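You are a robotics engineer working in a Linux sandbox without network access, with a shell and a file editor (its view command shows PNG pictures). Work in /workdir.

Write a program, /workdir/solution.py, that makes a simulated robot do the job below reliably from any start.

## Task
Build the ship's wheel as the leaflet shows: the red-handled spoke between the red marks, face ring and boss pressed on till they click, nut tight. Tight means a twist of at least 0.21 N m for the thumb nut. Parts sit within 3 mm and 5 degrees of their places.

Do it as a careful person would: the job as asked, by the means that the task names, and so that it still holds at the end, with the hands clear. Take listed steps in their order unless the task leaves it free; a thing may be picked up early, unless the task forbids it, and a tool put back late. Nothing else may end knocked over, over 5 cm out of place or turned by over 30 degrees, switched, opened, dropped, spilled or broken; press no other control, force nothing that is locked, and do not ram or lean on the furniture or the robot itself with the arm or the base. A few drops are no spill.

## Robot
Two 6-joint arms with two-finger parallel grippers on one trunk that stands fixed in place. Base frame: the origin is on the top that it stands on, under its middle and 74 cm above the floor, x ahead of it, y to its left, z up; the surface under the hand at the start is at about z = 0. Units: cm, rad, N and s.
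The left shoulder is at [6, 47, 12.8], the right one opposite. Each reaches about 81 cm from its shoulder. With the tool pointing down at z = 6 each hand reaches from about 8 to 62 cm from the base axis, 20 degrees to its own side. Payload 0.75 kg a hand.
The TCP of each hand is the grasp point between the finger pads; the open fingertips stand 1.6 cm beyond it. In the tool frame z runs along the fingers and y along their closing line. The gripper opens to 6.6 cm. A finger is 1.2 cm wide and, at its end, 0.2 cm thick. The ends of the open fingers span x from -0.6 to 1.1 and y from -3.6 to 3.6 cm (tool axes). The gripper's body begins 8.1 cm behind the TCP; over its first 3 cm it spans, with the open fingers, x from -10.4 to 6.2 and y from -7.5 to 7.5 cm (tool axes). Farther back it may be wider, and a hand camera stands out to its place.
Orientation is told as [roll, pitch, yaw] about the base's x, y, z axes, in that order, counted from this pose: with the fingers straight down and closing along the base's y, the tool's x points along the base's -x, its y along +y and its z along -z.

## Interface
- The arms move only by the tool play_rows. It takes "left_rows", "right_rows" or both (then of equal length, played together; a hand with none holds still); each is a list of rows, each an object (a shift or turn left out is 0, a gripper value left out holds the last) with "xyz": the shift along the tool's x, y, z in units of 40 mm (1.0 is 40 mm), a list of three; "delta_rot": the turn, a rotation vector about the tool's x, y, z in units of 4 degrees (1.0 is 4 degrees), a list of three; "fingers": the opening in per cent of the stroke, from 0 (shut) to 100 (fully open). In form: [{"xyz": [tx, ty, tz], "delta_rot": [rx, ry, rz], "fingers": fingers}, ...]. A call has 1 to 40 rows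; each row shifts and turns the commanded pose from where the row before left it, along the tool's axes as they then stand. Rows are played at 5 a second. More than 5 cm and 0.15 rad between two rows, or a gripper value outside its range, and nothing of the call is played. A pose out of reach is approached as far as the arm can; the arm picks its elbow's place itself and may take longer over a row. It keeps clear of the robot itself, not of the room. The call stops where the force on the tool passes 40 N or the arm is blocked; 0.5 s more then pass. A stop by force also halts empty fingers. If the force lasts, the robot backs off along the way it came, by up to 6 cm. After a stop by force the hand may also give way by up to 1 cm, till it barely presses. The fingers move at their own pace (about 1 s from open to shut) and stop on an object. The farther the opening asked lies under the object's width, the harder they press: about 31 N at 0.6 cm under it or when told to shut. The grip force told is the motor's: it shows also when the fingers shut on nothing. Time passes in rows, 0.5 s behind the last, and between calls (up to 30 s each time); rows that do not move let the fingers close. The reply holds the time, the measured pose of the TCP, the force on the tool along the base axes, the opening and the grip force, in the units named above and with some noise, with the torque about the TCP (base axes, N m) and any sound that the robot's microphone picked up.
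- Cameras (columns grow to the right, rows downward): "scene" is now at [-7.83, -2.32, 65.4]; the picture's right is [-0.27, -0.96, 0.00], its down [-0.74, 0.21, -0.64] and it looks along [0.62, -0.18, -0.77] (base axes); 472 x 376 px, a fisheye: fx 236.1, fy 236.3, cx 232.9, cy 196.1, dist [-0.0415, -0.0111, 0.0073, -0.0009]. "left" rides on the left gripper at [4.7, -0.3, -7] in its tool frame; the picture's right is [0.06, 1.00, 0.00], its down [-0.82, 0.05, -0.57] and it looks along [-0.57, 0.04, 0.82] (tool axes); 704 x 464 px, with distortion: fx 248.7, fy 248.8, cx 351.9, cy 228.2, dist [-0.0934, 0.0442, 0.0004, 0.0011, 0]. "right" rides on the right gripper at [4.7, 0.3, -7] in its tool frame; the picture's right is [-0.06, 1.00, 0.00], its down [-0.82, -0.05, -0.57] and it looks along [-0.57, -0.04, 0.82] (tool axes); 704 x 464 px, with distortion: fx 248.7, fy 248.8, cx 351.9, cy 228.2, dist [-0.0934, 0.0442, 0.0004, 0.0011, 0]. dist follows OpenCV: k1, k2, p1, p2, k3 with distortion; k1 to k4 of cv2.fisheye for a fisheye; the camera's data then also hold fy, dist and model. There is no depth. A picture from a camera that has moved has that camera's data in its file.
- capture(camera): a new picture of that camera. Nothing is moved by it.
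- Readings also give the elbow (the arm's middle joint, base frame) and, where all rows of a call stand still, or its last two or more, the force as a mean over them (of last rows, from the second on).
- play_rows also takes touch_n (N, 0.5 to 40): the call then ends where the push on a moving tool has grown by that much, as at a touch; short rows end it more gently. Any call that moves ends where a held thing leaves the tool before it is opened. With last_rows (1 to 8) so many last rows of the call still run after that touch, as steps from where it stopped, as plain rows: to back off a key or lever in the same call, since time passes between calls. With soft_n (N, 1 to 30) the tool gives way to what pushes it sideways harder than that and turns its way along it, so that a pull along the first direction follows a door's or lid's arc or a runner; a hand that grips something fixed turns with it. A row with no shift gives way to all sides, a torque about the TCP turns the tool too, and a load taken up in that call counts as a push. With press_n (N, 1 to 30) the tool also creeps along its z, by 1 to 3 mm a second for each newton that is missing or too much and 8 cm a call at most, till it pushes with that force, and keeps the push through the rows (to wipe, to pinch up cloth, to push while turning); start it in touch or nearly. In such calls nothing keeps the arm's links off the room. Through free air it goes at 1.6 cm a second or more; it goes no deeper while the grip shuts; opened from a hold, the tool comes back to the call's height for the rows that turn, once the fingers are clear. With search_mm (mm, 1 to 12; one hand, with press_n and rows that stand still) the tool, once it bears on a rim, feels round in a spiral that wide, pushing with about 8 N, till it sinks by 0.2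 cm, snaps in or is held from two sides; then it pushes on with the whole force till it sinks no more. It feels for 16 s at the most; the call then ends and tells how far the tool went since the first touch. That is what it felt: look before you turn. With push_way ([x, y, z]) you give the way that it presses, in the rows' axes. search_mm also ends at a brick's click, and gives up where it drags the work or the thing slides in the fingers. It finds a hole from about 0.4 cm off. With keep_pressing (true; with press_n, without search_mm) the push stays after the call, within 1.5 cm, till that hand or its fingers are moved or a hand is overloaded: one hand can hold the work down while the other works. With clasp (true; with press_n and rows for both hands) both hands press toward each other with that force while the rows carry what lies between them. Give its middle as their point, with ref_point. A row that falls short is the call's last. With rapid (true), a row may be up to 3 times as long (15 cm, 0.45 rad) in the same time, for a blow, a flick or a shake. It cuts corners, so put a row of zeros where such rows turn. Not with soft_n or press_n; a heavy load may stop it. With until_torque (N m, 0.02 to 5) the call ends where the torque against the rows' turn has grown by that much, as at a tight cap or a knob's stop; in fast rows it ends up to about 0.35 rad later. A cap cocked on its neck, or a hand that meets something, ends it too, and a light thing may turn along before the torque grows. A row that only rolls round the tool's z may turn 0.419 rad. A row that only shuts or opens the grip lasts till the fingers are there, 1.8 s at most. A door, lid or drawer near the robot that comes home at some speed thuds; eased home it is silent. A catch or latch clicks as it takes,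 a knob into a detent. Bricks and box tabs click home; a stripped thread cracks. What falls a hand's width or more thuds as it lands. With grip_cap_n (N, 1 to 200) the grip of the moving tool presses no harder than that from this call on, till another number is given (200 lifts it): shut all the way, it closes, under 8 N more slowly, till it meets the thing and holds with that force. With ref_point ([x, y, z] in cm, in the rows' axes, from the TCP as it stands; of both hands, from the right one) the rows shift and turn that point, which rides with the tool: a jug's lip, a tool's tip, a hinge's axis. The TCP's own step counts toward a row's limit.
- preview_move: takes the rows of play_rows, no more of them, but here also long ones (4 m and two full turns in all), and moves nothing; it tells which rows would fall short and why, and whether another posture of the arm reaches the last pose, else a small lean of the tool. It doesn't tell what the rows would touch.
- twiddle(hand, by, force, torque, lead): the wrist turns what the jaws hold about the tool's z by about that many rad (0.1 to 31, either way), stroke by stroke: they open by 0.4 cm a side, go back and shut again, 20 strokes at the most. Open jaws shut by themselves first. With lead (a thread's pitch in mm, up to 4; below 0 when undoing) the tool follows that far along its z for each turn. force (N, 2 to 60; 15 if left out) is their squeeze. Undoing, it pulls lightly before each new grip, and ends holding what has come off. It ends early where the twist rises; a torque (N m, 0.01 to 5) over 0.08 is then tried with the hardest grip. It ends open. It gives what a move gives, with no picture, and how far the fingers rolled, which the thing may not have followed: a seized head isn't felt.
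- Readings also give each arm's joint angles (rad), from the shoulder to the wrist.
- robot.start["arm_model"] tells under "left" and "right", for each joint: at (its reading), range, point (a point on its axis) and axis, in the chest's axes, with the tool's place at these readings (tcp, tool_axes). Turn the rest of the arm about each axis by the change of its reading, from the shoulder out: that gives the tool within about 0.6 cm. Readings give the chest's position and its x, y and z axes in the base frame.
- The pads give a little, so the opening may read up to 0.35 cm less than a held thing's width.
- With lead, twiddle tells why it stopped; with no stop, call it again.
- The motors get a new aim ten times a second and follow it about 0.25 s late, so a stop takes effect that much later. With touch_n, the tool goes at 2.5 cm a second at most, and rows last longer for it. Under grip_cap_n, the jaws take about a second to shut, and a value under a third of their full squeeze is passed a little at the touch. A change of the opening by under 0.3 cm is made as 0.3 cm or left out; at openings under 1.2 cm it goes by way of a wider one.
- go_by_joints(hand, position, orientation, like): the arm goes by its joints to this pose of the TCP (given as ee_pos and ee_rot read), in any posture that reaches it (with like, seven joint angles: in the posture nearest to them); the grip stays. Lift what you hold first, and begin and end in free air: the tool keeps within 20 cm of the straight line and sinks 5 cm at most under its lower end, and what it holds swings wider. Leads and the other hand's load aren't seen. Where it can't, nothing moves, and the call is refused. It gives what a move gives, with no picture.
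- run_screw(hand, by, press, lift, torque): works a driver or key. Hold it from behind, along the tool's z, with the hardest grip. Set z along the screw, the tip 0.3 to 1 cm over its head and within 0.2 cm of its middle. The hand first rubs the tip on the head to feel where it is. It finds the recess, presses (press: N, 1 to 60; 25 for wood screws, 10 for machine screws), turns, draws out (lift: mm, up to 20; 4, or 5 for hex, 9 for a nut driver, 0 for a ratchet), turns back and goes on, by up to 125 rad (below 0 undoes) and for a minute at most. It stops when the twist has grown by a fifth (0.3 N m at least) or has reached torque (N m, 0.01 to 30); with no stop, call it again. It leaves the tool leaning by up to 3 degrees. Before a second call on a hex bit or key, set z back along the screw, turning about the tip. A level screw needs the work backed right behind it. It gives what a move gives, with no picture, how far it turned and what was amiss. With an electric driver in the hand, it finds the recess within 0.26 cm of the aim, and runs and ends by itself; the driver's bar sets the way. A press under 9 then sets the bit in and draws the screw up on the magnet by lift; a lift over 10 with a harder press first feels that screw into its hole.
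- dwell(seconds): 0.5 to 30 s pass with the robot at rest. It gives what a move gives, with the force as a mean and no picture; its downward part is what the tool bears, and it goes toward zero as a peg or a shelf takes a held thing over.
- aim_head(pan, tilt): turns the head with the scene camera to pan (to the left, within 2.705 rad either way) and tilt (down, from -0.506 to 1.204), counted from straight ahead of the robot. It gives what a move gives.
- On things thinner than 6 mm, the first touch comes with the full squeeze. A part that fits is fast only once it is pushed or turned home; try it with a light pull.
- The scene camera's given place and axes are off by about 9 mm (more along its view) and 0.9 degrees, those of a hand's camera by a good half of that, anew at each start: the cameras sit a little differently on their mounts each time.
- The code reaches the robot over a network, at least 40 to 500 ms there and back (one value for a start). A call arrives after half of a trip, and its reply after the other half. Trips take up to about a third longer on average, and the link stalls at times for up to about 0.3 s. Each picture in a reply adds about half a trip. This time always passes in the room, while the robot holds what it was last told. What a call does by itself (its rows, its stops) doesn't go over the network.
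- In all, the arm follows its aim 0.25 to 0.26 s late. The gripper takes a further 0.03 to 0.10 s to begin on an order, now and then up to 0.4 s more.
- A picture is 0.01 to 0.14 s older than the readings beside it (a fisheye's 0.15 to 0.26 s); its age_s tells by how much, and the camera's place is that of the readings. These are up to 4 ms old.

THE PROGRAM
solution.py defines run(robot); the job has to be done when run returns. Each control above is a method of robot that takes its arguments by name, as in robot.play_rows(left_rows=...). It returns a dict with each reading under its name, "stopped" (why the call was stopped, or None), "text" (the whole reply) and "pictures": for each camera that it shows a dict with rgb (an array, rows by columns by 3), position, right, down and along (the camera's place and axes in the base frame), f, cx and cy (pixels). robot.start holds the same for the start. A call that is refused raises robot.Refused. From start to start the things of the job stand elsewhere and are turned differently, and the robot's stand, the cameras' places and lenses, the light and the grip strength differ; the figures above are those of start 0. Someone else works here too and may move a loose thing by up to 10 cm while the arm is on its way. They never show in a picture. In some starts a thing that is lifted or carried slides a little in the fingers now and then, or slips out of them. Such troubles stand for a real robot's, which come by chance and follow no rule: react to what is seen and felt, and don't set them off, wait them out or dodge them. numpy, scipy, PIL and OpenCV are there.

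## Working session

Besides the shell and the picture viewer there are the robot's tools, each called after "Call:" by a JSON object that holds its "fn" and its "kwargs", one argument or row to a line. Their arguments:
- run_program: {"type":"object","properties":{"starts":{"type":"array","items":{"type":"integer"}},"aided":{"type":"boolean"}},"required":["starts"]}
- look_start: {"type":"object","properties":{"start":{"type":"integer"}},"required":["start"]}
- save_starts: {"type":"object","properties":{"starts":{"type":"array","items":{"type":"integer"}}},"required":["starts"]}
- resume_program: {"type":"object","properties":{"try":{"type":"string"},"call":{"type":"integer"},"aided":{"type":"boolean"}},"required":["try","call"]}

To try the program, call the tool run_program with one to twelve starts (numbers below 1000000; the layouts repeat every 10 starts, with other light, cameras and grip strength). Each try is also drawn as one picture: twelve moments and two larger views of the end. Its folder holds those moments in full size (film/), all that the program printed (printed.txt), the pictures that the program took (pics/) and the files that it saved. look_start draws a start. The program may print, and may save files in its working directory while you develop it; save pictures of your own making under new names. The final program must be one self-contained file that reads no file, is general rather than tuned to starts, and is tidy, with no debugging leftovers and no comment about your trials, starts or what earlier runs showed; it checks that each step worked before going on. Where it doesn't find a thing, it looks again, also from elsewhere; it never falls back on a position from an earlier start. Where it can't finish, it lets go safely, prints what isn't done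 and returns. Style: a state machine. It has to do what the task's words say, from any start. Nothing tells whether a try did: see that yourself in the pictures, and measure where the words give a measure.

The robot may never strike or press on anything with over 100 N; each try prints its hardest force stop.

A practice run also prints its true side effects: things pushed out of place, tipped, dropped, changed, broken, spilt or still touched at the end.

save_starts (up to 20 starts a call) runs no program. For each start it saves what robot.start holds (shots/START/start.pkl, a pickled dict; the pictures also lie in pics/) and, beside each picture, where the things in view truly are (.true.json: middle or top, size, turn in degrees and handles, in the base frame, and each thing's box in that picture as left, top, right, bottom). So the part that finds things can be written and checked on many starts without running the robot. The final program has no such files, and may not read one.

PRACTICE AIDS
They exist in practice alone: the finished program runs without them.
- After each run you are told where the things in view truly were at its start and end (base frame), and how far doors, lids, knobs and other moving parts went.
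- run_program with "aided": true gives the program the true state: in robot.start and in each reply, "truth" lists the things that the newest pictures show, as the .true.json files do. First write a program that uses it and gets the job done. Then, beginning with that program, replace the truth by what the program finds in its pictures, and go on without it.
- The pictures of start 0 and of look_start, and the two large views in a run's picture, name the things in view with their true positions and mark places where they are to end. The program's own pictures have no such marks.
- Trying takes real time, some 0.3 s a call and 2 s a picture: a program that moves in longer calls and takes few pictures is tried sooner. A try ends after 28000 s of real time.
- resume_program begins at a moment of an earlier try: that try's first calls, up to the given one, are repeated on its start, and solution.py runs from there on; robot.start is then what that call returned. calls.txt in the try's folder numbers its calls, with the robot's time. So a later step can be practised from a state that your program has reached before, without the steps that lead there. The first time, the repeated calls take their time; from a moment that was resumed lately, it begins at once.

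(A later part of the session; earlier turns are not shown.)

Call:
{"fn": "run_program", "kwargs": {
  "starts": [120,121,122,123,124,125,126,127,128,129,134,130],
  "aided": true
}}

```text
start 120: the program ran to its end; ended at 1121 s after 927 calls; force stops 0; side effects: none; picture: runs/043_start120/film.png
truly, at the start (base frame, cm): wheel back middle [21.1, -0.9, 3.1], turned 152.0 degrees; red handled spoke middle [30.1, 30.9, 2.3], turned -87.0 degrees; spoke middle [30.3, 27.1, 2.3], turned -87.0 degrees; spoke middle [30.5, 23.3, 2.3], turned -87.0 degrees; spoke middle [29.2, 49.8, 2.3], turned -87.0 degrees; spoke middle [29.4, 46.0, 2.3], turned -87.0 degrees; spoke middle [29.5, 42.3, 2.3], turned -87.0 degrees; spoke middle [29.7, 38.5, 2.3], turned -87.0 degrees; spoke middle [29.9, 34.7, 2.3], turned -87.0 degrees; hub plate middle [28.6, -31.7, 1.4], turned -88.0 degrees; face ring middle [27.1, -30.9, 2.2], turned 16.0 degrees; thumb nut middle [33.8, -47.0, 1.4], turned -88.0 degrees; red boss middle [24.9, -49.0, 1.8], turned 179.0 degrees; leaflet middle [55.0, -2.3, 13.3], turned -91.0 degrees; wheel parts board middle [28.8, -35.7, 0.8], turned -88.0 degrees; wheel parts board middle [29.3, 36.6, 1.3], turned -87.0 degrees
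truly, at the end (base frame, cm): wheel back middle [21.1, -1.0, 3.1], turned 152.0 degrees; red handled spoke middle [17.3, -7.8, 2.6], turned 152.0 degrees; spoke middle [14.1, 2.8, 2.6], turned 61.0 degrees; spoke middle [13.5, -3.2, 2.6], turned 107.0 degrees; spoke middle [28.6, 1.3, 2.6], turned -74.0 degrees; spoke middle [23.4, -8.5, 2.6], turned -163.0 degrees; spoke middle [27.9, -4.6, 2.6], turned -118.0 degrees; spoke middle [24.9, 6.0, 2.6], turned -28.0 degrees; spoke middle [18.8, 6.6, 2.6], turned 16.0 degrees; hub plate middle [21.1, -1.0, 3.9], turned -84.0 degrees; face ring middle [21.1, -1.0, 4.0], turned -29.0 degrees; thumb nut middle [21.1, -1.0, 4.8], turned -124.0 degrees; red boss middle [21.1, -1.0, 6.3], turned -179.0 degrees; wheel parts board middle [28.8, -35.7, 0.8], turned -88.0 degrees; wheel parts board middle [29.3, 36.6, 1.3], turned -87.0 degrees; leaflet middle [55.0, -2.3, 13.3], turned -91.0 degrees
truly, parts that move: left small pail handle turns from 0 (shut) to 266 (open) degrees: -0 at the start, -0 to -0 on the way, -0 at the end
Setback with the spoke: it can't be made out in the fingers.
Setback with the spoke: it can't be made out in the fingers.
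The wheel is built.

start 121: the program ran to its end; ended at 1060 s after 904 calls; force stops 0; side effects: none; picture: runs/043_start121/film.png
truly, at the start (base frame, cm): wheel back middle [24.8, 1.0, 3.1], turned 76.0 degrees; red handled spoke middle [37.0, 30.9, 2.3], turned -91.0 degrees; spoke middle [37.0, 27.1, 2.3], turned -91.0 degrees; spoke middle [36.9, 23.3, 2.3], turned -91.0 degrees; spoke middle [37.4, 49.9, 2.3], turned -91.0 degrees; spoke middle [37.3, 46.1, 2.3], turned -91.0 degrees; spoke middle [37.3, 42.3, 2.3], turned -91.0 degrees; spoke middle [37.2, 38.5, 2.3], turned -91.0 degrees; spoke middle [37.1, 34.7, 2.3], turned -91.0 degrees; hub plate middle [31.7, -29.7, 1.4], turned -92.0 degrees; face ring middle [31.7, -29.7, 2.2], turned -92.0 degrees; thumb nut middle [35.6, -46.4, 1.4], turned 76.0 degrees; red boss middle [28.2, -45.6, 1.8], turned -32.0 degrees; wheel parts board middle [31.6, -33.7, 0.8], turned -92.0 degrees; wheel parts board middle [36.6, 36.7, 1.3], turned -91.0 degrees; leaflet middle [58.9, -8.4, 13.3], turned -86.0 degrees
truly, at the end (base frame, cm): wheel back middle [24.7, 0.9, 3.1], turned 76.0 degrees; red handled spoke middle [17.1, 2.8, 2.6], turned 76.0 degrees; spoke middle [26.6, 8.5, 2.6], turned -14.0 degrees; spoke middle [20.6, 7.6, 2.6], turned 31.0 degrees; spoke middle [31.5, 4.9, 2.6], turned -59.0 degrees; spoke middle [32.4, -0.9, 2.6], turned -103.0 degrees; spoke middle [18.1, -3.1, 2.6], turned 121.0 degrees; spoke middle [22.8, -6.7, 2.6], turned 166.0 degrees; spoke middle [28.9, -5.8, 2.6], turned -148.0 degrees; hub plate middle [24.7, 0.9, 3.9], turned -74.0 degrees; face ring middle [24.7, 0.9, 4.0], turned -104.0 degrees; thumb nut middle [24.7, 0.9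, 4.8], turned 72.0 degrees; red boss middle [24.7, 0.9, 6.3], turned -16.0 degrees; wheel parts board middle [31.6, -33.7, 0.8], turned -92.0 degrees; wheel parts board middle [36.6, 36.7, 1.3], turned -91.0 degrees; leaflet middle [58.9, -8.4, 13.3], turned -86.0 degrees
truly, parts that move: left small pail handle turns from 0 (shut) to 266 (open) degrees: -0 at the start, -0 to -0 on the way, -0 at the end
The wheel is built.

start 122: the program ran to its end; ended at 1359 s after 966 calls; force stops 0; side effects: none; picture: runs/043_start122/film.png
truly, at the start (base frame, cm): wheel back middle [29.7, 1.7, 3.1], turned -31.0 degrees; red handled spoke middle [35.9, 30.9, 2.3], turned -93.0 degrees; spoke middle [35.7, 27.1, 2.3], turned -93.0 degrees; spoke middle [35.5, 23.3, 2.3], turned -93.0 degrees; spoke middle [36.9, 49.9, 2.3], turned -93.0 degrees; spoke middle [36.7, 46.1, 2.3], turned -93.0 degrees; spoke middle [36.5, 42.3, 2.3], turned -93.0 degrees; spoke middle [36.3, 38.5, 2.3], turned -93.0 degrees; spoke middle [36.1, 34.7, 2.3], turned -93.0 degrees; hub plate middle [29.5, -29.3, 1.4], turned -76.0 degrees; face ring middle [29.5, -29.3, 2.2], turned -76.0 degrees; thumb nut middle [37.7, -43.3, 1.4], turned -76.0 degrees; red boss middle [29.0, -45.5, 1.8], turned -76.0 degrees; leaflet middle [60.4, 3.5, 13.3], turned -91.0 degrees; wheel parts board middle [35.6, 36.7, 1.3], turned -93.0 degrees; wheel parts board middle [30.5, -33.2, 0.8], turned -76.0 degrees
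truly, at the end (base frame, cm): wheel back middle [29.7, 1.7, 3.1], turned -31.0 degrees; red handled spoke middle [33.7, 8.4, 2.6], turned -31.0 degrees; spoke middle [25.6, -5.0, 2.6], turned 149.0 degrees; spoke middle [36.4, -2.5, 2.6], turned -121.0 degrees; spoke middle [21.9, -0.3, 2.6], turned 104.0 degrees; spoke middle [37.3, 3.6, 2.6], turned -76.0 degrees; spoke middle [27.8, 9.3, 2.6], turned 14.0 degrees; spoke middle [22.9, 5.7, 2.6], turned 59.0 degrees; spoke middle [31.6, -5.9, 2.6], turned -166.0 degrees; hub plate middle [29.6, 1.7, 3.9], turned -75.0 degrees; face ring middle [29.7, 1.7, 4.0], turned -121.0 degrees; thumb nut middle [36.0, -23.1, 2.4], turned -64.0 degrees; red boss middle [29.0, -45.5, 1.8], turned -76.0 degrees; wheel parts board middle [30.5, -33.2, 0.8], turned -76.0 degrees; wheel parts board middle [35.6, 36.7, 1.3], turned -93.0 degrees
Setback with the hub plate: it is not where it was.
Setback with the thumb nut: a move was stopped: stopped in row 10 (right hand): the held thing left the tool; the commanded pose is now the measured one.
Setback with the thumb nut: it is not where it was.
Setback with the thumb nut: it is not where it was.
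Setback with the thumb nut: it is not where it was.
Setback with the thumb nut: it is not where it was.
Setback with the thumb nut: it is not where it was.
Setback with the thumb nut: it is not where it was.
Setback with the thumb nut: it is not where it was.
Setback with the thumb nut: it is not where it was.
Setback with the thumb nut: it is not where it was.
Setback with the thumb nut: it is not where it was.
Setback with the thumb nut: it is not where it was.
Not done: thumb nut, boss.

start 123: the program ran to its end; ended at 1070 s after 939 calls; force stops 0; side effects: none; picture: runs/043_start123/film.png
truly, at the start (base frame, cm): wheel back middle [24.2, 0.2, 3.1], turned 138.0 degrees; red handled spoke middle [34.7, 27.6, 2.3], turned -81.0 degrees; spoke middle [35.2, 23.8, 2.3], turned -81.0 degrees; spoke middle [35.8, 20.0, 2.3], turned -81.0 degrees; spoke middle [31.8, 46.3, 2.3], turned -81.0 degrees; spoke middle [32.4, 42.6, 2.3], turned -81.0 degrees; spoke middle [33.0, 38.8, 2.3], turned -81.0 degrees; spoke middle [33.5, 35.1, 2.3], turned -81.0 degrees; spoke middle [34.1, 31.3, 2.3], turned -81.0 degrees; hub plate middle [20.1, -49.1, 1.4], turned 93.0 degrees; face ring middle [30.7, -27.6, 2.2], turned 91.0 degrees; thumb nut middle [35.2, -46.1, 1.4], turned -92.0 degrees; red boss middle [26.2, -45.8, 1.8], turned -92.0 degrees; leaflet middle [61.2, 8.3, 13.3], turned -91.0 degrees; wheel parts board middle [31.1, -34.5, 0.8], turned -92.0 degrees; wheel parts board middle [33.3, 33.2, 1.3], turned -81.0 degrees
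truly, at the end (base frame, cm): wheel back middle [24.2, 0.0, 3.1], turned 138.0 degrees; red handled spoke middle [18.9, -5.8, 2.6], turned 138.0 degrees; spoke middle [18.3, 5.2, 2.6], turned 48.0 degrees; spoke middle [16.4, -0.5, 2.6], turned 93.0 degrees; spoke middle [24.7, -7.8, 2.6], turned -176.0 degrees; spoke middle [30.1, -5.1, 2.6], turned -132.0 degrees; spoke middle [32.0, 0.4, 2.6], turned -87.0 degrees; spoke middle [29.4, 5.9, 2.6], turned -42.0 degrees; spoke middle [23.7, 7.8, 2.6], turned 3.0 degrees; hub plate middle [24.3, 0.0, 3.9], turned 141.0 degrees; face ring middle [24.2, 0.0, 4.0], turned 48.0 degrees; thumb nut middle [24.2, 0.0, 4.8], turned -99.0 degrees; red boss middle [24.2, 0.0, 6.3], turned -74.0 degrees; wheel parts board middle [31.1, -34.5, 0.8], turned -92.0 degrees; wheel parts board middle [33.3, 33.1, 1.3], turned -81.0 degrees; leaflet middle [61.2, 8.3, 13.3], turned -91.0 degrees
truly, parts that move: left small pail handle turns from 0 (shut) to 266 (open) degrees: -0 at the start, -0 to -0 on the way, -0 at the end
Setback with the hub plate: it is not where it was.
Setback with the hub plate: it isn't seen in its place.
The wheel is built.

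start 124: the program ran to its end; ended at 1251 s after 948 calls; force stops 0; side effects: none; picture: runs/043_start124/film.png
truly, at the start (base frame, cm): wheel back middle [25.2, 8.2, 3.1], turned 86.0 degrees; red handled spoke middle [30.3, 31.1, 2.3], turned -90.0 degrees; spoke middle [30.3, 27.3, 2.3], turned -90.0 degrees; spoke middle [30.3, 23.5, 2.3], turned -90.0 degrees; spoke middle [30.4, 50.1, 2.3], turned -90.0 degrees; spoke middle [30.4, 46.3, 2.3], turned -90.0 degrees; spoke middle [30.4, 42.5, 2.3], turned -90.0 degrees; spoke middle [30.3, 38.7, 2.3], turned -90.0 degrees; spoke middle [30.3, 34.9, 2.3], turned -90.0 degrees; hub plate middle [32.1, -21.4, 1.4], turned -82.0 degrees; face ring middle [32.1, -21.4, 2.2], turned -82.0 degrees; thumb nut middle [39.6, -38.9, 1.4], turned 140.0 degrees; red boss middle [32.0, -38.7, 1.8], turned 98.0 degrees; leaflet middle [60.3, 5.8, 13.3], turned -93.0 degrees; wheel parts board middle [29.8, 36.9, 1.3], turned -90.0 degrees; wheel parts board middle [32.7, -25.3, 0.8], turned -82.0 degrees
truly, at the end (base frame, cm): wheel back middle [25.1, 8.3, 3.1], turned 86.0 degrees; red handled spoke middle [17.2, 9.0, 2.6], turned 86.0 degrees; spoke middle [25.6, 16.3, 2.6], turned -4.0 degrees; spoke middle [19.9, 14.4, 2.6], turned 41.0 degrees; spoke middle [32.8, 7.7, 2.6], turned -94.0 degrees; spoke middle [24.4, 0.5, 2.6], turned 176.0 degrees; spoke middle [19.1, 3.2, 2.6], turned 130.0 degrees; spoke middle [30.1, 2.4, 2.6], turned -139.0 degrees; spoke middle [31.0, 13.5, 2.6], turned -50.0 degrees; hub plate middle [25.1, 8.4, 3.9], turned 5.0 degrees; face ring middle [25.1, 8.3, 4.0], turned -94.0 degrees; thumb nut middle [25.1, 8.3, 4.8], turned 104.0 degrees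; red boss middle [25.1, 8.3, 6.3], turned 137.0 degrees; wheel parts board middle [29.8, 36.8, 1.3], turned -90.0 degrees; wheel parts board middle [32.7, -25.3, 0.8], turned -82.0 degrees; leaflet middle [60.3, 5.8, 13.3], turned -93.0 degrees
The wheel is built.

start 125: the program ran to its end; ended at 1188 s after 909 calls; force stops 0; side effects: none; picture: runs/043_start125/film.png
truly, at the start (base frame, cm): wheel back middle [29.9, -0.3, 3.1], turned 161.0 degrees; red handled spoke middle [35.7, 29.1, 2.3], turned -98.0 degrees; spoke middle [35.2, 25.3, 2.3], turned -98.0 degrees; spoke middle [34.7, 21.5, 2.3], turned -98.0 degrees; spoke middle [38.2, 47.9, 2.3], turned -98.0 degrees; spoke middle [37.7, 44.1, 2.3], turned -98.0 degrees; spoke middle [37.2, 40.4, 2.3], turned -98.0 degrees; spoke middle [36.7, 36.6, 2.3], turned -98.0 degrees; spoke middle [36.2, 32.8, 2.3], turned -98.0 degrees; hub plate middle [41.1, -17.8, 1.2], turned 7.0 degrees; face ring middle [28.1, -32.5, 2.2], turned -178.0 degrees; thumb nut middle [34.6, -45.0, 1.4], turned -86.0 degrees; red boss middle [25.6, -45.6, 1.8], turned -86.0 degrees; wheel parts board middle [35.9, 34.9, 1.3], turned -98.0 degrees; wheel parts board middle [29.4, -33.8, 0.8], turned -86.0 degrees; leaflet middle [61.0, 1.5, 13.3], turned -90.0 degrees
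truly, at the end (base frame, cm): wheel back middle [29.7, -0.9, 3.1], turned 161.0 degrees; red handled spoke middle [27.1, -8.3, 2.6], turned 161.0 degrees; spoke middle [26.2, 6.2, 2.6], turned 26.0 degrees; spoke middle [22.1, 1.7, 2.6], turned 71.0 degrees; spoke middle [22.7, -4.3, 2.6], turned 116.0 degrees; spoke middle [33.1, -7.9, 2.6], turned -154.0 degrees; spoke middle [37.2, -3.4, 2.6], turned -109.0 degrees; spoke middle [36.7, 2.6, 2.6], turned -64.0 degrees; spoke middle [32.2, 6.6, 2.6], turned -19.0 degrees; hub plate middle [29.6, -0.9, 3.9], turned -73.0 degrees; face ring middle [29.7, -0.9, 4.0], turned 161.0 degrees; thumb nut middle [29.7, -0.9, 4.8], turned -105.0 degrees; red boss middle [29.7, -0.9, 6.3], turned -57.0 degrees; wheel parts board middle [29.4, -33.8, 0.8], turned -86.0 degrees; wheel parts board middle [35.9, 34.9, 1.3], turned -98.0 degrees
truly, parts that move: left small pail handle turns from 0 (shut) to 266 (open) degrees: -0 at the start, -0 to -0 on the way, -0 at the end
The wheel is built.

start 126: the program ran to its end; ended at 1351 s after 930 calls; force stops 0; side effects: none; picture: runs/043_start126/film.png
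truly, at the start (base frame, cm): wheel back middle [34.9, 1.8, 3.1], turned 157.0 degrees; red handled spoke middle [32.9, 30.3, 2.3], turned -89.0 degrees; spoke middle [32.9, 26.5, 2.3], turned -89.0 degrees; spoke middle [33.0, 22.7, 2.3], turned -89.0 degrees; spoke middle [32.7, 49.3, 2.3], turned -89.0 degrees; spoke middle [32.7, 45.5, 2.3], turned -89.0 degrees; spoke middle [32.8, 41.7, 2.3], turned -89.0 degrees; spoke middle [32.8, 37.9, 2.3], turned -89.0 degrees; spoke middle [32.9, 34.1, 2.3], turned -89.0 degrees; hub plate middle [31.0, -31.2, 1.4], turned -94.0 degrees; face ring middle [29.9, -28.4, 2.2], turned 170.0 degrees; thumb nut middle [34.5, -46.9, 1.4], turned -94.0 degrees; red boss middle [25.5, -46.3, 1.8], turned -94.0 degrees; wheel parts board middle [32.3, 36.1, 1.3], turned -89.0 degrees; leaflet middle [59.5, -1.5, 13.3], turned -90.0 degrees; wheel parts board middle [30.8, -35.1, 0.8], turned -94.0 degrees
truly, at the end (base frame, cm): wheel back middle [34.8, 1.6, 3.1], turned 157.0 degrees; red handled spoke middle [31.6, -5.7, 2.6], turned 157.0 degrees; spoke middle [27.5, 4.7, 2.6], turned 67.0 degrees; spoke middle [27.4, -1.3, 2.6], turned 112.0 degrees; spoke middle [42.0, 4.5, 2.6], turned -68.0 degrees; spoke middle [37.6, -5.7, 2.6], turned -158.0 degrees; spoke middle [41.9, -1.5, 2.6], turned -113.0 degrees; spoke middle [37.8, 8.8, 2.6], turned -23.0 degrees; spoke middle [31.8, 9.1, 2.6], turned 22.0 degrees; hub plate middle [34.8, 1.7, 3.9], turned -86.0 degrees; face ring middle [34.8, 1.6, 4.0], turned 156.0 degrees; thumb nut middle [34.8, 1.6, 4.8], turned -87.0 degrees; red boss middle [34.8, 1.6, 6.3], turned -88.0 degrees; wheel parts board middle [30.8, -35.1, 0.8], turned -94.0 degrees; wheel parts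 board middle [32.3, 36.0, 1.3], turned -89.0 degrees
truly, parts that move: left small pail handle turns from 0 (shut) to 266 (open) degrees: -0 at the start, -0 to -0 on the way, -0 at the end
The wheel is built.

start 127: the program ran to its end; ended at 1133 s after 912 calls; force stops 0; side effects: none; picture: runs/043_start127/film.png
truly, at the start (base frame, cm): wheel back middle [26.4, 1.5, 3.1], turned -19.0 degrees; red handled spoke middle [27.7, 32.4, 2.3], turned -98.0 degrees; spoke middle [27.2, 28.6, 2.3], turned -98.0 degrees; spoke middle [26.6, 24.9, 2.3], turned -98.0 degrees; spoke middle [30.4, 51.2, 2.3], turned -98.0 degrees; spoke middle [29.9, 47.4, 2.3], turned -98.0 degrees; spoke middle [29.3, 43.7, 2.3], turned -98.0 degrees; spoke middle [28.8, 39.9, 2.3], turned -98.0 degrees; spoke middle [28.3, 36.1, 2.3], turned -98.0 degrees; hub plate middle [23.7, -44.7, 1.4], turned 66.0 degrees; face ring middle [34.3, -27.2, 2.2], turned -87.0 degrees; thumb nut middle [39.7, -42.4, 1.4], turned -87.0 degrees; red boss middle [32.1, -41.2, 1.8], turned -132.0 degrees; wheel parts board middle [34.6, -31.2, 0.8], turned -87.0 degrees; leaflet middle [60.1, 1.2, 13.3], turned -91.0 degrees; wheel parts board middle [28.0, 38.2, 1.3], turned -98.0 degrees
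truly, at the end (base frame, cm): wheel back middle [26.4, 1.5, 3.1], turned -19.0 degrees; red handled spoke middle [29.0, 9.0, 2.6], turned -19.0 degrees; spoke middle [33.7, -1.0, 2.6], turned -109.0 degrees; spoke middle [33.4, 5.0, 2.6], turned -64.0 degrees; spoke middle [23.9, -6.0, 2.6], turned 161.0 degrees; spoke middle [18.9, 4.0, 2.6], turned 71.0 degrees; spoke middle [23.0, 8.5, 2.6], turned 26.0 degrees; spoke middle [19.3, -2.0, 2.6], turned 116.0 degrees; spoke middle [29.9, -5.5, 2.6], turned -153.0 degrees; hub plate middle [26.4, 1.5, 3.9], turned 77.0 degrees; face ring middle [26.4, 1.5, 4.0], turned -19.0 degrees; thumb nut middle [26.4, 1.5, 4.8], turned -126.0 degrees; red boss middle [26.4, 1.5, 6.3], turned -121.0 degrees; wheel parts board middle [28.0, 38.2, 1.3], turned -98.0 degrees; wheel parts board middle [34.6, -31.2, 0.8], turned -87.0 degrees
truly, parts that move: left small pail handle turns from 0 (shut) to 266 (open) degrees: -0 at the start, -0 to -0 on the way, -0 at the end
The wheel is built.

start 128: the program ran to its end; ended at 1432 s after 952 calls; force stops 0; side effects: none; picture: runs/043_start128/film.png
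truly, at the start (base frame, cm): wheel back middle [32.4, 2.8, 3.1], turned -35.0 degrees; red handled spoke middle [30.0, 30.1, 2.3], turned -100.0 degrees; spoke middle [29.4, 26.3, 2.3], turned -100.0 degrees; spoke middle [28.7, 22.6, 2.3], turned -100.0 degrees; spoke middle [33.4, 48.8, 2.3], turned -100.0 degrees; spoke middle [32.7, 45.0, 2.3], turned -100.0 degrees; spoke middle [32.0, 41.3, 2.3], turned -100.0 degrees; spoke middle [31.4, 37.5, 2.3], turned -100.0 degrees; spoke middle [30.7, 33.8, 2.3], turned -100.0 degrees; hub plate middle [30.9, -33.2, 1.4], turned -88.0 degrees; face ring middle [30.1, -28.7, 2.2], turned 74.0 degrees; thumb nut middle [35.9, -48.6, 1.4], turned -88.0 degrees; red boss middle [26.3, -47.2, 1.8], turned -174.0 degrees; leaflet middle [59.4, 2.6, 13.3], turned -94.0 degrees; wheel parts board middle [31.0, -37.2, 0.8], turned -88.0 degrees; wheel parts board middle [30.5, 35.9, 1.3], turned -100.0 degrees
truly, at the end (base frame, cm): wheel back middle [32.4, 2.8, 3.1], turned -35.0 degrees; red handled spoke middle [36.8, 9.2, 2.6], turned -35.0 degrees; spoke middle [38.8, -1.8, 2.6], turned -125.0 degrees; spoke middle [40.2, 4.1, 2.6], turned -80.0 degrees; spoke middle [25.9, 7.4, 2.6], turned 55.0 degrees; spoke middle [31.0, 10.6, 2.6], turned 10.0 degrees; spoke middle [24.7, 1.5, 2.6], turned 100.0 degrees; spoke middle [27.9, -3.6, 2.6], turned 145.0 degrees; spoke middle [33.7, -4.9, 2.6], turned -170.0 degrees; hub plate middle [32.4, 2.9, 3.9], turned -60.0 degrees; face ring middle [32.4, 2.8, 4.0], turned 54.0 degrees; thumb nut middle [32.4, 2.8, 4.8], turned -46.0 degrees; red boss middle [32.4, 2.8, 6.3], turned -101.0 degrees; wheel parts board middle [31.0, -37.2, 0.8], turned -88.0 degrees; wheel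 parts board middle [30.5, 35.8, 1.3], turned -100.0 degrees; leaflet middle [59.4, 2.6, 13.3], turned -94.0 degrees
truly, parts that move: left small pail handle turns from 0 (shut) to 266 (open) degrees: -0 at the start, -0 to -0 on the way, -0 at the end
The wheel is built.

start 129: the program ran to its end; ended at 989 s after 873 calls; force stops 0; side effects: none; picture: runs/043_start129/film.png
truly, at the start (base frame, cm): wheel back middle [25.5, 0.2, 3.1], turned 33.0 degrees; red handled spoke middle [29.8, 32.6, 2.3], turned -102.0 degrees; spoke middle [29.0, 28.8, 2.3], turned -102.0 degrees; spoke middle [28.2, 25.1, 2.3], turned -102.0 degrees; spoke middle [33.7, 51.1, 2.3], turned -102.0 degrees; spoke middle [32.9, 47.4, 2.3], turned -102.0 degrees; spoke middle [32.2, 43.7, 2.3], turned -102.0 degrees; spoke middle [31.4, 40.0, 2.3], turned -102.0 degrees; spoke middle [30.6, 36.3, 2.3], turned -102.0 degrees; hub plate middle [29.2, -32.1, 1.4], turned -89.0 degrees; face ring middle [28.7, -33.0, 2.2], turned -3.0 degrees; thumb nut middle [34.0, -47.6, 1.4], turned -89.0 degrees; red boss middle [25.0, -47.7, 1.8], turned -89.0 degrees; wheel parts board middle [29.3, -36.1, 0.8], turned -89.0 degrees; leaflet middle [59.9, 7.2, 13.3], turned -87.0 degrees; wheel parts board middle [30.4, 38.3, 1.3], turned -102.0 degrees
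truly, at the end (base frame, cm): wheel back middle [25.5, 0.2, 3.1], turned 33.0 degrees; red handled spoke middle [21.2, 6.7, 2.6], turned 33.0 degrees; spoke middle [33.2, -1.4, 2.6], turned -102.0 degrees; spoke middle [32.0, 4.4, 2.6], turned -57.0 degrees; spoke middle [17.8, 1.7, 2.6], turned 78.0 degrees; spoke middle [23.8, -7.5, 2.6], turned 168.0 degrees; spoke middle [18.9, -4.1, 2.6], turned 123.0 degrees; spoke middle [29.7, -6.4, 2.6], turned -147.0 degrees; spoke middle [27.1, 7.8, 2.6], turned -12.0 degrees; hub plate middle [25.5, 0.2, 3.9], turned -85.0 degrees; face ring middle [25.5, 0.2, 4.0], turned -57.0 degrees; thumb nut middle [25.5, 0.2, 4.8], turned -100.0 degrees; red boss middle [25.5, 0.2, 6.3], turned -85.0 degrees; wheel parts board middle [29.3, -36.1, 0.8], turned -89.0 degrees; wheel parts board middle [30.4, 38.3, 1.3], turned -102.0 degrees; leaflet middle [59.9, 7.2, 13.3], turned -87.0 degrees
The wheel is built.

start 134: the program ran to its end; ended at 1258 s after 899 calls; force stops 0; side effects: none; picture: runs/043_start134/film.png
truly, at the start (base frame, cm): wheel back middle [25.2, 8.2, 3.1], turned 86.0 degrees; red handled spoke middle [30.3, 31.1, 2.3], turned -90.0 degrees; spoke middle [30.3, 27.3, 2.3], turned -90.0 degrees; spoke middle [30.3, 23.5, 2.3], turned -90.0 degrees; spoke middle [30.4, 50.1, 2.3], turned -90.0 degrees; spoke middle [30.4, 46.3, 2.3], turned -90.0 degrees; spoke middle [30.4, 42.5, 2.3], turned -90.0 degrees; spoke middle [30.3, 38.7, 2.3], turned -90.0 degrees; spoke middle [30.3, 34.9, 2.3], turned -90.0 degrees; hub plate middle [32.1, -21.4, 1.4], turned -82.0 degrees; face ring middle [32.1, -21.4, 2.2], turned -82.0 degrees; thumb nut middle [39.6, -38.9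, 1.4], turned 140.0 degrees; red boss middle [32.0, -38.7, 1.8], turned 98.0 degrees; wheel parts board middle [32.7, -25.3, 0.8], turned -82.0 degrees; wheel parts board middle [29.8, 36.9, 1.3], turned -90.0 degrees; leaflet middle [60.3, 5.8, 13.3], turned -93.0 degrees
truly, at the end (base frame, cm): wheel back middle [25.0, 8.3, 3.1], turned 86.0 degrees; red handled spoke middle [17.1, 9.0, 2.6], turned 85.0 degrees; spoke middle [19.9, 14.3, 2.6], turned 41.0 degrees; spoke middle [31.0, 13.5, 2.6], turned -49.0 degrees; spoke middle [30.1, 2.3, 2.6], turned -139.0 degrees; spoke middle [19.1, 3.3, 2.6], turned 131.0 degrees; spoke middle [24.4, 0.5, 2.6], turned 175.0 degrees; spoke middle [32.8, 7.8, 2.6], turned -94.0 degrees; spoke middle [25.6, 16.3, 2.6], turned -4.0 degrees; hub plate middle [25.0, 8.4, 3.9], turned -88.0 degrees; face ring middle [25.0, 8.3, 4.0], turned -94.0 degrees; thumb nut middle [25.0, 8.3, 4.8], turned 108.0 degrees; red boss middle [25.0, 8.3, 6.3], turned 128.0 degrees; wheel parts board middle [29.8, 36.9, 1.3], turned -90.0 degrees; wheel parts board middle [32.8, -25.3, 0.8], turned -81.0 degrees; leaflet middle [60.3, 5.8, 13.3], turned -93.0 degrees
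The wheel is built.

start 130: the program ran to its end; ended at 1274 s after 860 calls; force stops 0; side effects: none; picture: runs/043_start130/film.png
truly, at the start (base frame, cm): wheel back middle [21.1, -0.9, 3.1], turned 152.0 degrees; red handled spoke middle [30.1, 30.9, 2.3], turned -87.0 degrees; spoke middle [30.3, 27.1, 2.3], turned -87.0 degrees; spoke middle [30.5, 23.3, 2.3], turned -87.0 degrees; spoke middle [29.2, 49.8, 2.3], turned -87.0 degrees; spoke middle [29.4, 46.0, 2.3], turned -87.0 degrees; spoke middle [29.5, 42.3, 2.3], turned -87.0 degrees; spoke middle [29.7, 38.5, 2.3], turned -87.0 degrees; spoke middle [29.9, 34.7, 2.3], turned -87.0 degrees; hub plate middle [28.6, -31.7, 1.4], turned -88.0 degrees; face ring middle [27.1, -30.9, 2.2], turned 16.0 degrees; thumb nut middle [33.8, -47.0, 1.4], turned -88.0 degrees; red boss middle [24.9, -49.0, 1.8], turned 179.0 degrees; leaflet middle [55.0, -2.3, 13.3], turned -91.0 degrees; wheel parts board middle [29.3, 36.6, 1.3], turned -87.0 degrees; wheel parts board middle [28.8, -35.7, 0.8], turned -88.0 degrees
truly, at the end (base frame, cm): wheel back middle [21.1, -1.0, 3.1], turned 152.0 degrees; red handled spoke middle [17.4, -7.9, 2.6], turned 152.0 degrees; spoke middle [14.1, 2.7, 2.6], turned 61.0 degrees; spoke middle [13.5, -3.3, 2.6], turned 107.0 degrees; spoke middle [28.6, 1.3, 2.6], turned -73.0 degrees; spoke middle [28.0, -4.7, 2.6], turned -118.0 degrees; spoke middle [23.4, -8.6, 2.6], turned -163.0 degrees; spoke middle [24.8, 5.9, 2.6], turned -28.0 degrees; spoke middle [18.9, 6.6, 2.6], turned 17.0 degrees; hub plate middle [21.1, -1.0, 3.9], turned -54.0 degrees; face ring middle [21.1, -1.0, 4.0], turned -28.0 degrees; red boss middle [21.1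, -1.0, 6.3], turned -149.0 degrees; wheel parts board middle [28.8, -35.7, 0.8], turned -88.0 degrees; wheel parts board middle [29.3, 36.5, 1.3], turned -87.0 degrees; leaflet middle [55.0, -2.3, 13.3], turned -91.0 degrees
truly, parts that move: left small pail handle turns from 0 (shut) to 266 (open) degrees: -0 at the start, -0 to -0 on the way, -0 at the end
The wheel is built.
```

```bash
cd /workdir && awk '/== find_part thumb/{f=1} f' runs/043_start122/log.txt | cut -c1-220 | head -48
```

```text
[678 889 v88] == find_part thumb nut 2 right
[686 900 v89] found [(0.92, [38.3, -42.7, 0.7])]
[686 900 v89] == plan_grasp thumb nut 2 right
[686 900 v89] grasp right 0.061 [-0.  0. -1.] 0.0
[686 900 v89] == approach thumb nut 2 right
[693 911 v90] lying 0.859 142 [ 38.38  -42.833   1.006] [-0.7 -0.9  3.2 -0.4 -0.  -0. ]
[693 911 v90] == grip thumb nut 2 right
[701 921 v90] gripped 2.8 [-0.3  0.  -0.  -0.  -0.  -0.1]
[703 923 v90] == carry thumb nut 2 right
[708 930 v90]    >> play_rows {'stopped': 'stopped in row 10 (right hand): the held thing left the tool; the commanded pose is now the measured one', 'stopped in row 10 (right hand)': 'the held thing left the tool; the c
[708 930 v90] !! TROUBLE a move was stopped: stopped in row 10 (right hand): the held thing left the tool; the commanded pose is now the measured one
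[709 930 v90]    truth [([29.7, 1.7, 3.1], -31.0, 0), ([36.0, -23.1, 2.4], -64.0, 90)]
[709 930 v90] == recover thumb nut 2 right
[713 936 v90] == survey thumb nut 2 right
[721 946 v91] wheel 0.73 701 [-0.9 -0.   1.  -0.1  0.1  0.2] T[29.7, 1.7, 3.1] -31/0
[721 946 v91] in place? thumb nut 0.301 143 [ 5.6 -1.6  5.3 -0.   0.9  0. ] T[6.3, -24.8, 2.4] -64/90
[726 953 v92] wheel 0.762 665 [ 1.1 -0.3  1.  -0.1 -0.2 -0. ] T[29.7, 1.7, 3.1] -31/0
[726 953 v92] in place? thumb nut 0.287 143 [ 0.2  0.   3.8 -0.   0.  -0. ] T[6.3, -24.8, 2.4] -64/90
[726 953 v92] == make_room thumb nut 2 right
[726 953 v92] == find_part thumb nut 2 right
[732 963 v93] found []
[738 972 v94] found [(0.57, [28.5, -6.1, 0.7]), (0.57, [28.5, -6.5, 2.6])]
[738 972 v94] == plan_grasp thumb nut 2 right
[738 972 v94] grasp right 0.093 [ 0. -0. -1.] 0.0
[738 972 v94] == approach thumb nut 2 right
[745 985 v95] lying 0.493 142 [29.335 -6.397  2.321] [ 8.5  1.  -3.1 -0.9 -0.7  0. ]
[745 985 v95]   about []
[745 985 v95] !! TROUBLE it is not where it was
[746 985 v95]    truth [([29.7, 1.7, 3.1], -31.0, 0), ([36.0, -23.1, 2.4], -64.0, 90)]
[746 985 v95] == recover thumb nut 2 right
[746 985 v95] == find_part thumb nut 2 right
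[754 997 v96] found []
[760 1006 v97] found [(0.64, [28.4, -5.8, -0.6])]
[760 1006 v97] == plan_grasp thumb nut 2 right
[760 1006 v97] grasp right 9.127 [ 0. -0. -1.] 0.0
[760 1006 v97] == approach thumb nut 2 right
[767 1019 v98] lying 0.5 136 [28.332 -6.101  0.337] [ -1.1  -2.7   9.   -5.9 -13.    0.2]
[767 1019 v98]   about []
[767 1019 v98] !! TROUBLE it is not where it was
[768 1019 v98]    truth [([29.7, 1.7, 3.1], -31.0, 0), ([36.0, -23.1, 2.4], -64.0, 90)]
[768 1019 v98] == recover thumb nut 2 right
[768 1019 v98] == find_part thumb nut 2 right
[777 1031 v99] found [(0.55, [32.4, -2.7, 5.3])]
[777 1031 v99] == plan_grasp thumb nut 2 right
[777 1031 v99] grasp right 0.038 [ 0. -0. -1.] 0.0
[777 1031 v99] == approach thumb nut 2 right
[783 1043 v100] lying 0.482 141 [32.119 -3.553  3.884] [ -8.7  -1.7 -14.1  -0.1  -0.1  -0. ]
[783 1043 v100]   about []
```

```bash
cd /workdir && cat dev/show.py; sed -n 1,152p src/c_models.py
```

```text
"""show.py RUN N [N ...] [-s scale] [-c cols] [-p]: views with their last fits"""
import sys, pickle, cv2, numpy as np, glob
a=sys.argv[1:]; opt={'-s':'1','-c':'2','-f':'3'}
for k in list(opt):
    if k in a: i=a.index(k); opt[k]=a[i+1]; del a[i:i+2]
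run=glob.glob(f'/workdir/runs/{a[0]}*')[0] if '_' not in a[0] else glob.glob(f'/workdir/runs/{a[0].replace("_","_start")}')[0]
S=float(opt['-s']); ims=[]
for n in a[1:]:
    im=cv2.imread(f'{run}/v/{int(n):03d}.jpg'); d=pickle.load(open(f'{run}/v/{int(n):03d}.pkl','rb'))
    im=cv2.resize((255*(im/255.)**.8).astype(np.uint8),None,fx=S,fy=S,interpolation=cv2.INTER_CUBIC if S>1 else cv2.INTER_AREA)
    best={}
    for name,fr,uv,found in d['fits']:
        key=(name,)+tuple(np.round(fr[:2,3]/2.5))
        if key not in best or found.mean()>=best[key][1].mean()-.03: best[key]=(uv,found)
    for uv,found in sorted(best.values(),key=lambda b:-b[1].mean())[:int(opt['-f'])]:
        for p,f in zip(uv.astype(float),found): cv2.circle(im,tuple((((p+.5)*S-.5)*16).astype(int)),10,(0,255,0) if f else (255,0,255),-1,cv2.LINE_AA,4)
    cv2.putText(im,n,(3,14),0,.5,(255,0,255),1); ims.append(im)
c=int(opt['-c']); H=max(i.shape[0] for i in ims); W=max(i.shape[1] for i in ims); M=np.zeros(((len(ims)+c-1)//c*H,c*W,3),np.uint8)
for k,i in enumerate(ims): M[k//c*H:k//c*H+i.shape[0],k%c*W:k%c*W+i.shape[1]]=i
cv2.imwrite('/workdir/tmp/m.png',M)


# ---------------------------------------------------------------- shapes

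def line_edge(start, end, count):
    start, end = np.array(start, float), np.array(end, float)
    shares = np.arange(1, count + 1)[:, None] / (count + 1)
    return np.c_[start + shares * (end - start), np.tile(unit(end - start), (count, 1))]


def arc_edge(radius, height, count, start=0.0, end=2 * PI, middle=(0, 0)):
    angles = start + (end - start) * (np.arange(count) + 0.5) / count
    cos, sin = np.cos(angles), np.sin(angles)
    return np.c_[middle[0] + radius * cos, middle[1] + radius * sin, np.full(count, height), -sin, cos, 0 * cos]


def circle(radius, height, count=24):
    return arc_edge(radius, height, count)[:, :3]


def moved(frame, outline):
    return np.c_[carry(frame, outline[:, :3]), outline[:, 3:] @ frame[:3, :3].T]


def unobstructed(outline, eye, filled, distances):
    """The part of an outline from which the way to the eye is free."""
    ways = outline[:, None, :3] + distances[:, None] * unit(eye - outline[:, :3])[:, None]
    return outline[~filled(ways).any(1)]


class Turned:
    """A shape turned about the z of its lathe frame, given by its section (radius, height).

    Its outline is made of its creases (circles), the given further edges and, where it is smooth, its silhouette.
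    """
    CELL = 0.02

    def __init__(self, section, creases, spacing, smooth=False, further=(), lathe=np.eye(4)):
        self.section, self.lathe = np.array(section, float), lathe
        self.radius, self.height = self.section.max(0)
        self.fixed = np.vstack([arc_edge(r, z, max(12, int(2 * PI * r / spacing))) for r, z in creases] + list(further))
        solid = np.zeros((int(self.height / self.CELL) + 9, int(self.radius / self.CELL) + 9), np.uint8)
        both_sides = np.vstack([self.section, self.section[::-1] * [-1, 1]]) if smooth else self.section
        cv2.fillPoly(solid, [(both_sides / self.CELL + [0, 4]).round().astype(np.int32)], 1)
        self.solid = cv2.erode(solid, np.ones((5, 5), np.uint8)).astype(bool)
        self.skin = np.zeros((0, 4))
        for start, end in zip(self.section[:-1], self.section[1:]):
            if smooth and end[1] > start[1]:
                count = max(1, round(norm(end - start) / spacing))
                places = start + (np.arange(count)[:, None] + 0.5) / count * (end - start)
                normals = np.tile(unit(end - start)[::-1] * [1, -1], (count, 1))
                self.skin = np.vstack([self.skin, np.c_[places, normals]])

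    def filled(self, points):
        points = carry(inv(self.lathe), points)
        rows = np.clip(points[..., 2] / self.CELL + 4.5, 0, len(self.solid) - 1)
        columns = np.minimum(np.hypot(points[..., 0], points[..., 1]) / self.CELL + 0.5, self.solid.shape[1] - 1)
        return self.solid[rows.astype(int), columns.astype(int)]

    def outline(self, eye):
        edges, spot = [self.fixed], carry(inv(self.lathe), eye)
        r, z, outward, upward = self.skin.T
        cosine = (r + upward / outward * (z - spot[2])) / max(norm(spot[:2]), 1e-6)
        for side in (1, -1):
            angles = bearing(spot) + side * np.arccos(np.clip(cosine, -1, 1))
            points = np.c_[r * np.cos(angles), r * np.sin(angles), z]
            normals = np.c_[outward * np.cos(angles), outward * np.sin(angles), upward]
            edges.append(np.c_[points, unit(np.cross(normals, spot - points))][np.abs(cosine) < 1])
        return unobstructed(moved(self.lathe, np.vstack(edges)), eye, self.filled, np.geomspace(0.08, 3, 16))


class Dome(Turned):
    """A convex turned shape without creases: its outline is its silhouette."""

    def __init__(self, section):
        super().__init__(section, section[1:2], 0.2, smooth=True)
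        self.cloud = np.vstack([circle(r, z, 48) for r, z in section])

    def outline(self, eye):
        towards = unit(self.cloud.mean(0) - eye)
        outward = circle(1, 0, 64) @ turn_between(-UP, towards).T
        rays = (self.cloud - eye) / ((self.cloud - eye) @ towards)[:, None]
        return np.c_[self.cloud[(rays @ outward.T).argmax(0)], np.cross(outward, towards)]


class WheelShape:
    """The wheel back and the parts (shape, place) that are on it; x runs along the slot between the red marks.

    The edges of the parts that centre themselves count as the wheel's. The spokes have play, so they only hide edges.
    """
    OUTER, INNER, HUB, POST, BASE, SLOT = 9.6, 7.43, 3.0, 1.2, 10.0, 0.65
    TOP, SLOT_FLOOR, FLOOR, STUD_TOP, PIN_TOP, PIN_CIRCLE = 3.25, 2.07, 1.13, 6.0, 4.1, 8.52
    PITCH = PI / 4
    PIN = Turned([(0, 0), (0.285, 0), (0.285, 0.7), (0.2, 0.85), (0, 0.85)], [(0.285, 0)], 0.15, smooth=True)
    STUD = Turned([(0, 0), (0.4, 0), (0.4, 2.55), (0.3, 2.7), (0, 2.7)], [(0.4, 0), (0.3, 2.7)], 0.2, smooth=True)

    def __init__(self, parts=()):
        half = self.PITCH / 2
        edges = [arc_edge(self.INNER, self.FLOOR, 10, -half, half), arc_edge(self.HUB, self.FLOOR, 4, -half, half),
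                 arc_edge(self.HUB, self.TOP, 3, half - 0.1, half + 0.1),
                 arc_edge(self.HUB, self.SLOT_FLOOR, 3, -0.15, 0.15),
                 arc_edge(self.POST, self.TOP + 0.07, 3, -half, half), arc_edge(self.BASE, -0.1, 5, -half, half)]
        for radius in () if any(shape is RING_SHAPE for shape, _ in parts) else (self.OUTER, self.INNER):
            gap = np.arcsin((self.SLOT + 0.15) / radius)
            edges += [arc_edge(radius, self.TOP, 12, gap, self.PITCH - gap),
                      arc_edge(radius, self.SLOT_FLOOR, 2, -0.04, 0.04)]
        for y in (self.SLOT, -self.SLOT):
            edges += [line_edge((self.INNER, y, self.TOP), (self.OUTER, y, self.TOP), 7),
                      line_edge((self.INNER, y, self.SLOT_FLOOR), (self.OUTER, y, self.SLOT_FLOOR), 4),
                      line_edge((1.6, y, self.TOP), (self.HUB - 0.1, y, self.TOP), 4)]
        self.fixed = np.vstack([moved(level((0, 0, 0), k * self.PITCH), np.vstack(edges)) for k in range(8)])
        pins = [self.PIN_CIRCLE * heading(half + k * PI / 2) + self.TOP * UP for k in range(4)]
        self.pieces = [(self.PIN, pose(pin)) for pin in pins] + [(self.STUD, pose((0, 0, 3.3)))]
        self.pieces += [(shape, place) for shape, place in parts if shape is not SPOKE_SHAPE]
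        self.spokes = [(shape, place) for shape, place in parts if shape is SPOKE_SHAPE]
        self.recent = (np.full(3, np.inf), None)

    def filled(self, points):
        radius = np.hypot(points[..., 0], points[..., 1])
        aside = np.abs(radius * np.sin(wrap(np.arctan2(points[..., 1], points[..., 0]), self.PITCH)))
        raised = (radius < self.HUB - 0.03) | ((radius > self.INNER + 0.03) & (radius < self.OUTER - 0.03))
        slotted = (aside < self.SLOT + 0.03) & (radius > self.POST - 0.03)
        floor = np.where(radius < self.BASE - 0.03, self.FLOOR, -1)
        result = points[..., 2] < np.where(raised, np.where(slotted, self.SLOT_FLOOR, self.TOP), floor)
        for shape, place in self.pieces + self.spokes:
            result |= shape.filled(carry(inv(place), points))
        return result

    def outline(self, eye):
        if norm(eye - self.recent[0]) > 0.3:
            edges = [moved(place, shape.outline(carry(inv(place), eye))[::3 if shape in (PLATE_SHAPE, NUT_SHAPE) else 1])
                     for shape, place in self.pieces]
            distances = np.r_[0.1, 0.2, np.arange(0.35, 6, 0.3)]
            self.recent = (eye, unobstructed(np.vstack([self.fixed] + edges), eye, self.filled, distances))
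        return self.recent[1]


EYELETS = [WheelShape.PIN_CIRCLE * heading(k * PI / 2) + 1.27 * UP for k in range(4)]
SPOKE_SHAPE = Turned(
    [(0, 0), (0.54, 0), (0.56, 1.95), (0.72, 2.23), (0.71, 2.46), (0.51, 2.79), (0.6, 3.34), (0.72, 4.03),
     (0.58, 4.86), (0.51, 5.35), (0.73, 5.68), (0.72, 5.81), (0.55, 6.09), (0.56, 8.75), (0.73, 8.75), (0.73, 9.11),
     (0.45, 9.55), (0.57, 10.34), (0.68, 11.31), (0.73, 12.06), (0.64, 12.8), (0.36, 13.26), (0, 13.26)],
    [(0.54, 0), (0.73, 8.75), (0.36, 13.26)], 0.15, smooth=True, lathe=pose((-4.03, 0, 0), turn([0, PI / 2, 0])))
RING_SHAPE = Turned(
    [(7.4, 0), (9.6, 0), (9.6, 0.9), (9.3, 1.2), (7.7, 1.2), (7.4, 0.9), (7.4, 0)],
    [(9.6, 0), (7.4, 0), (9.6, 0.9), (7.4, 0.9), (9.3, 1.2), (7.7, 1.2)], 0.6,
    further=[arc_edge(radius, eyelet[2], 10, middle=eyelet) for eyelet in EYELETS for radius in (0.335, 0.575)])
PLATE_SHAPE = Turned([(0.445, 0), (2.8, 0), (2.8, 0.78), (2.6, 1), (0.445, 1), (0.445, 0)],
                     [(2.8, 0), (2.8, 0.78), (2.6, 1), (0.445, 1), (0.445, 0)], 0.15)
NUT_SHAPE = Turned([(0.4, 0), (1.48, 0), (1.48, 1), (0.4, 1), (0.4, 0)],
                   [(1.48, 0), (1.48, 1), (0.4, 1), (0.4, 0)], 0.12)
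BOSS_SHAPE = Dome([(0, 0), (1.31, 0), (1.31, 0.92), (1.15, 1.26), (0.905, 1.51), (0.46, 1.665), (0, 1.715)])
```

```bash
cd /workdir && python3 dev/show.py 043_122 93 94 96 91 -f 0 && python3 - <<'EOF'
import cv2,numpy as np
m=cv2.imread('/workdir/tmp/m.png'); s=cv2.imread('/workdir/runs/043_start122/v/090_scene.jpg'); print(m.shape,s.shape)
EOF
grep -h -A1 "left the tool" runs/0[2-4]*/log.txt | grep -E "truth" | cut -c1-200 | tail -40
```

```text
(928, 1408, 3) (376, 472, 3)
[663 715 v108]    truth [([34.9, 1.8, 3.1], 157.0, 0), ([30.0, -29.9, 2.2], 169.0, 0)]
[709 997 v98]    truth [([26.4, 1.5, 3.1], -19.0, 0), ([40.2, -42.4, 1.4], -84.0, 0)]
[756 1067 v102]    truth [([26.4, 1.5, 3.1], -19.0, 0), ([40.2, -42.4, 1.4], -75.0, 0)]
[651 860 v88]    truth [([24.8, 1.0, 3.1], 76.0, 0), ([31.7, -29.9, 1.4], -95.0, 0)]
[542 594 v70]    truth [([29.9, -0.3, 3.1], 161.0, 0), ([28.1, -32.6, 2.2], -179.0, 0)]
[565 673 v78]    truth [([32.4, 2.8, 3.1], -35.0, 0), ([30.1, -29.3, 2.2], 74.0, 0)]
[800 901 v98]    truth [([21.0, -2.4, 3.1], 152.0, 0), ([22.5, -36.0, 5.7], 116.0, 20)]
[1329 1470 v146]    truth [([20.1, -5.4, 3.1], 150.0, 0), ([25.9, -30.0, 2.2], 107.0, 0)]
[810 1049 v101]    truth [([34.7, 0.8, 3.1], 158.0, 0), ([34.7, 0.8, 4.0], 159.0, 0)]
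[1044 1344 v122]    truth [([34.3, 0.2, 3.1], 159.0, 0), ([34.3, 0.2, 4.0], -110.0, 0)]
[1153 1480 v131]    truth [([33.5, -0.4, 3.1], 159.0, 0), ([30.1, -28.1, 2.2], -11.0, 0)]
[893 1126 v118]    truth [([34.7, 1.5, 3.1], 156.0, 0), ([31.0, -31.4, 1.4], -92.0, 0)]
[709 930 v90]    truth [([29.7, 1.7, 3.1], -31.0, 0), ([36.0, -23.1, 2.4], -64.0, 90)]
```

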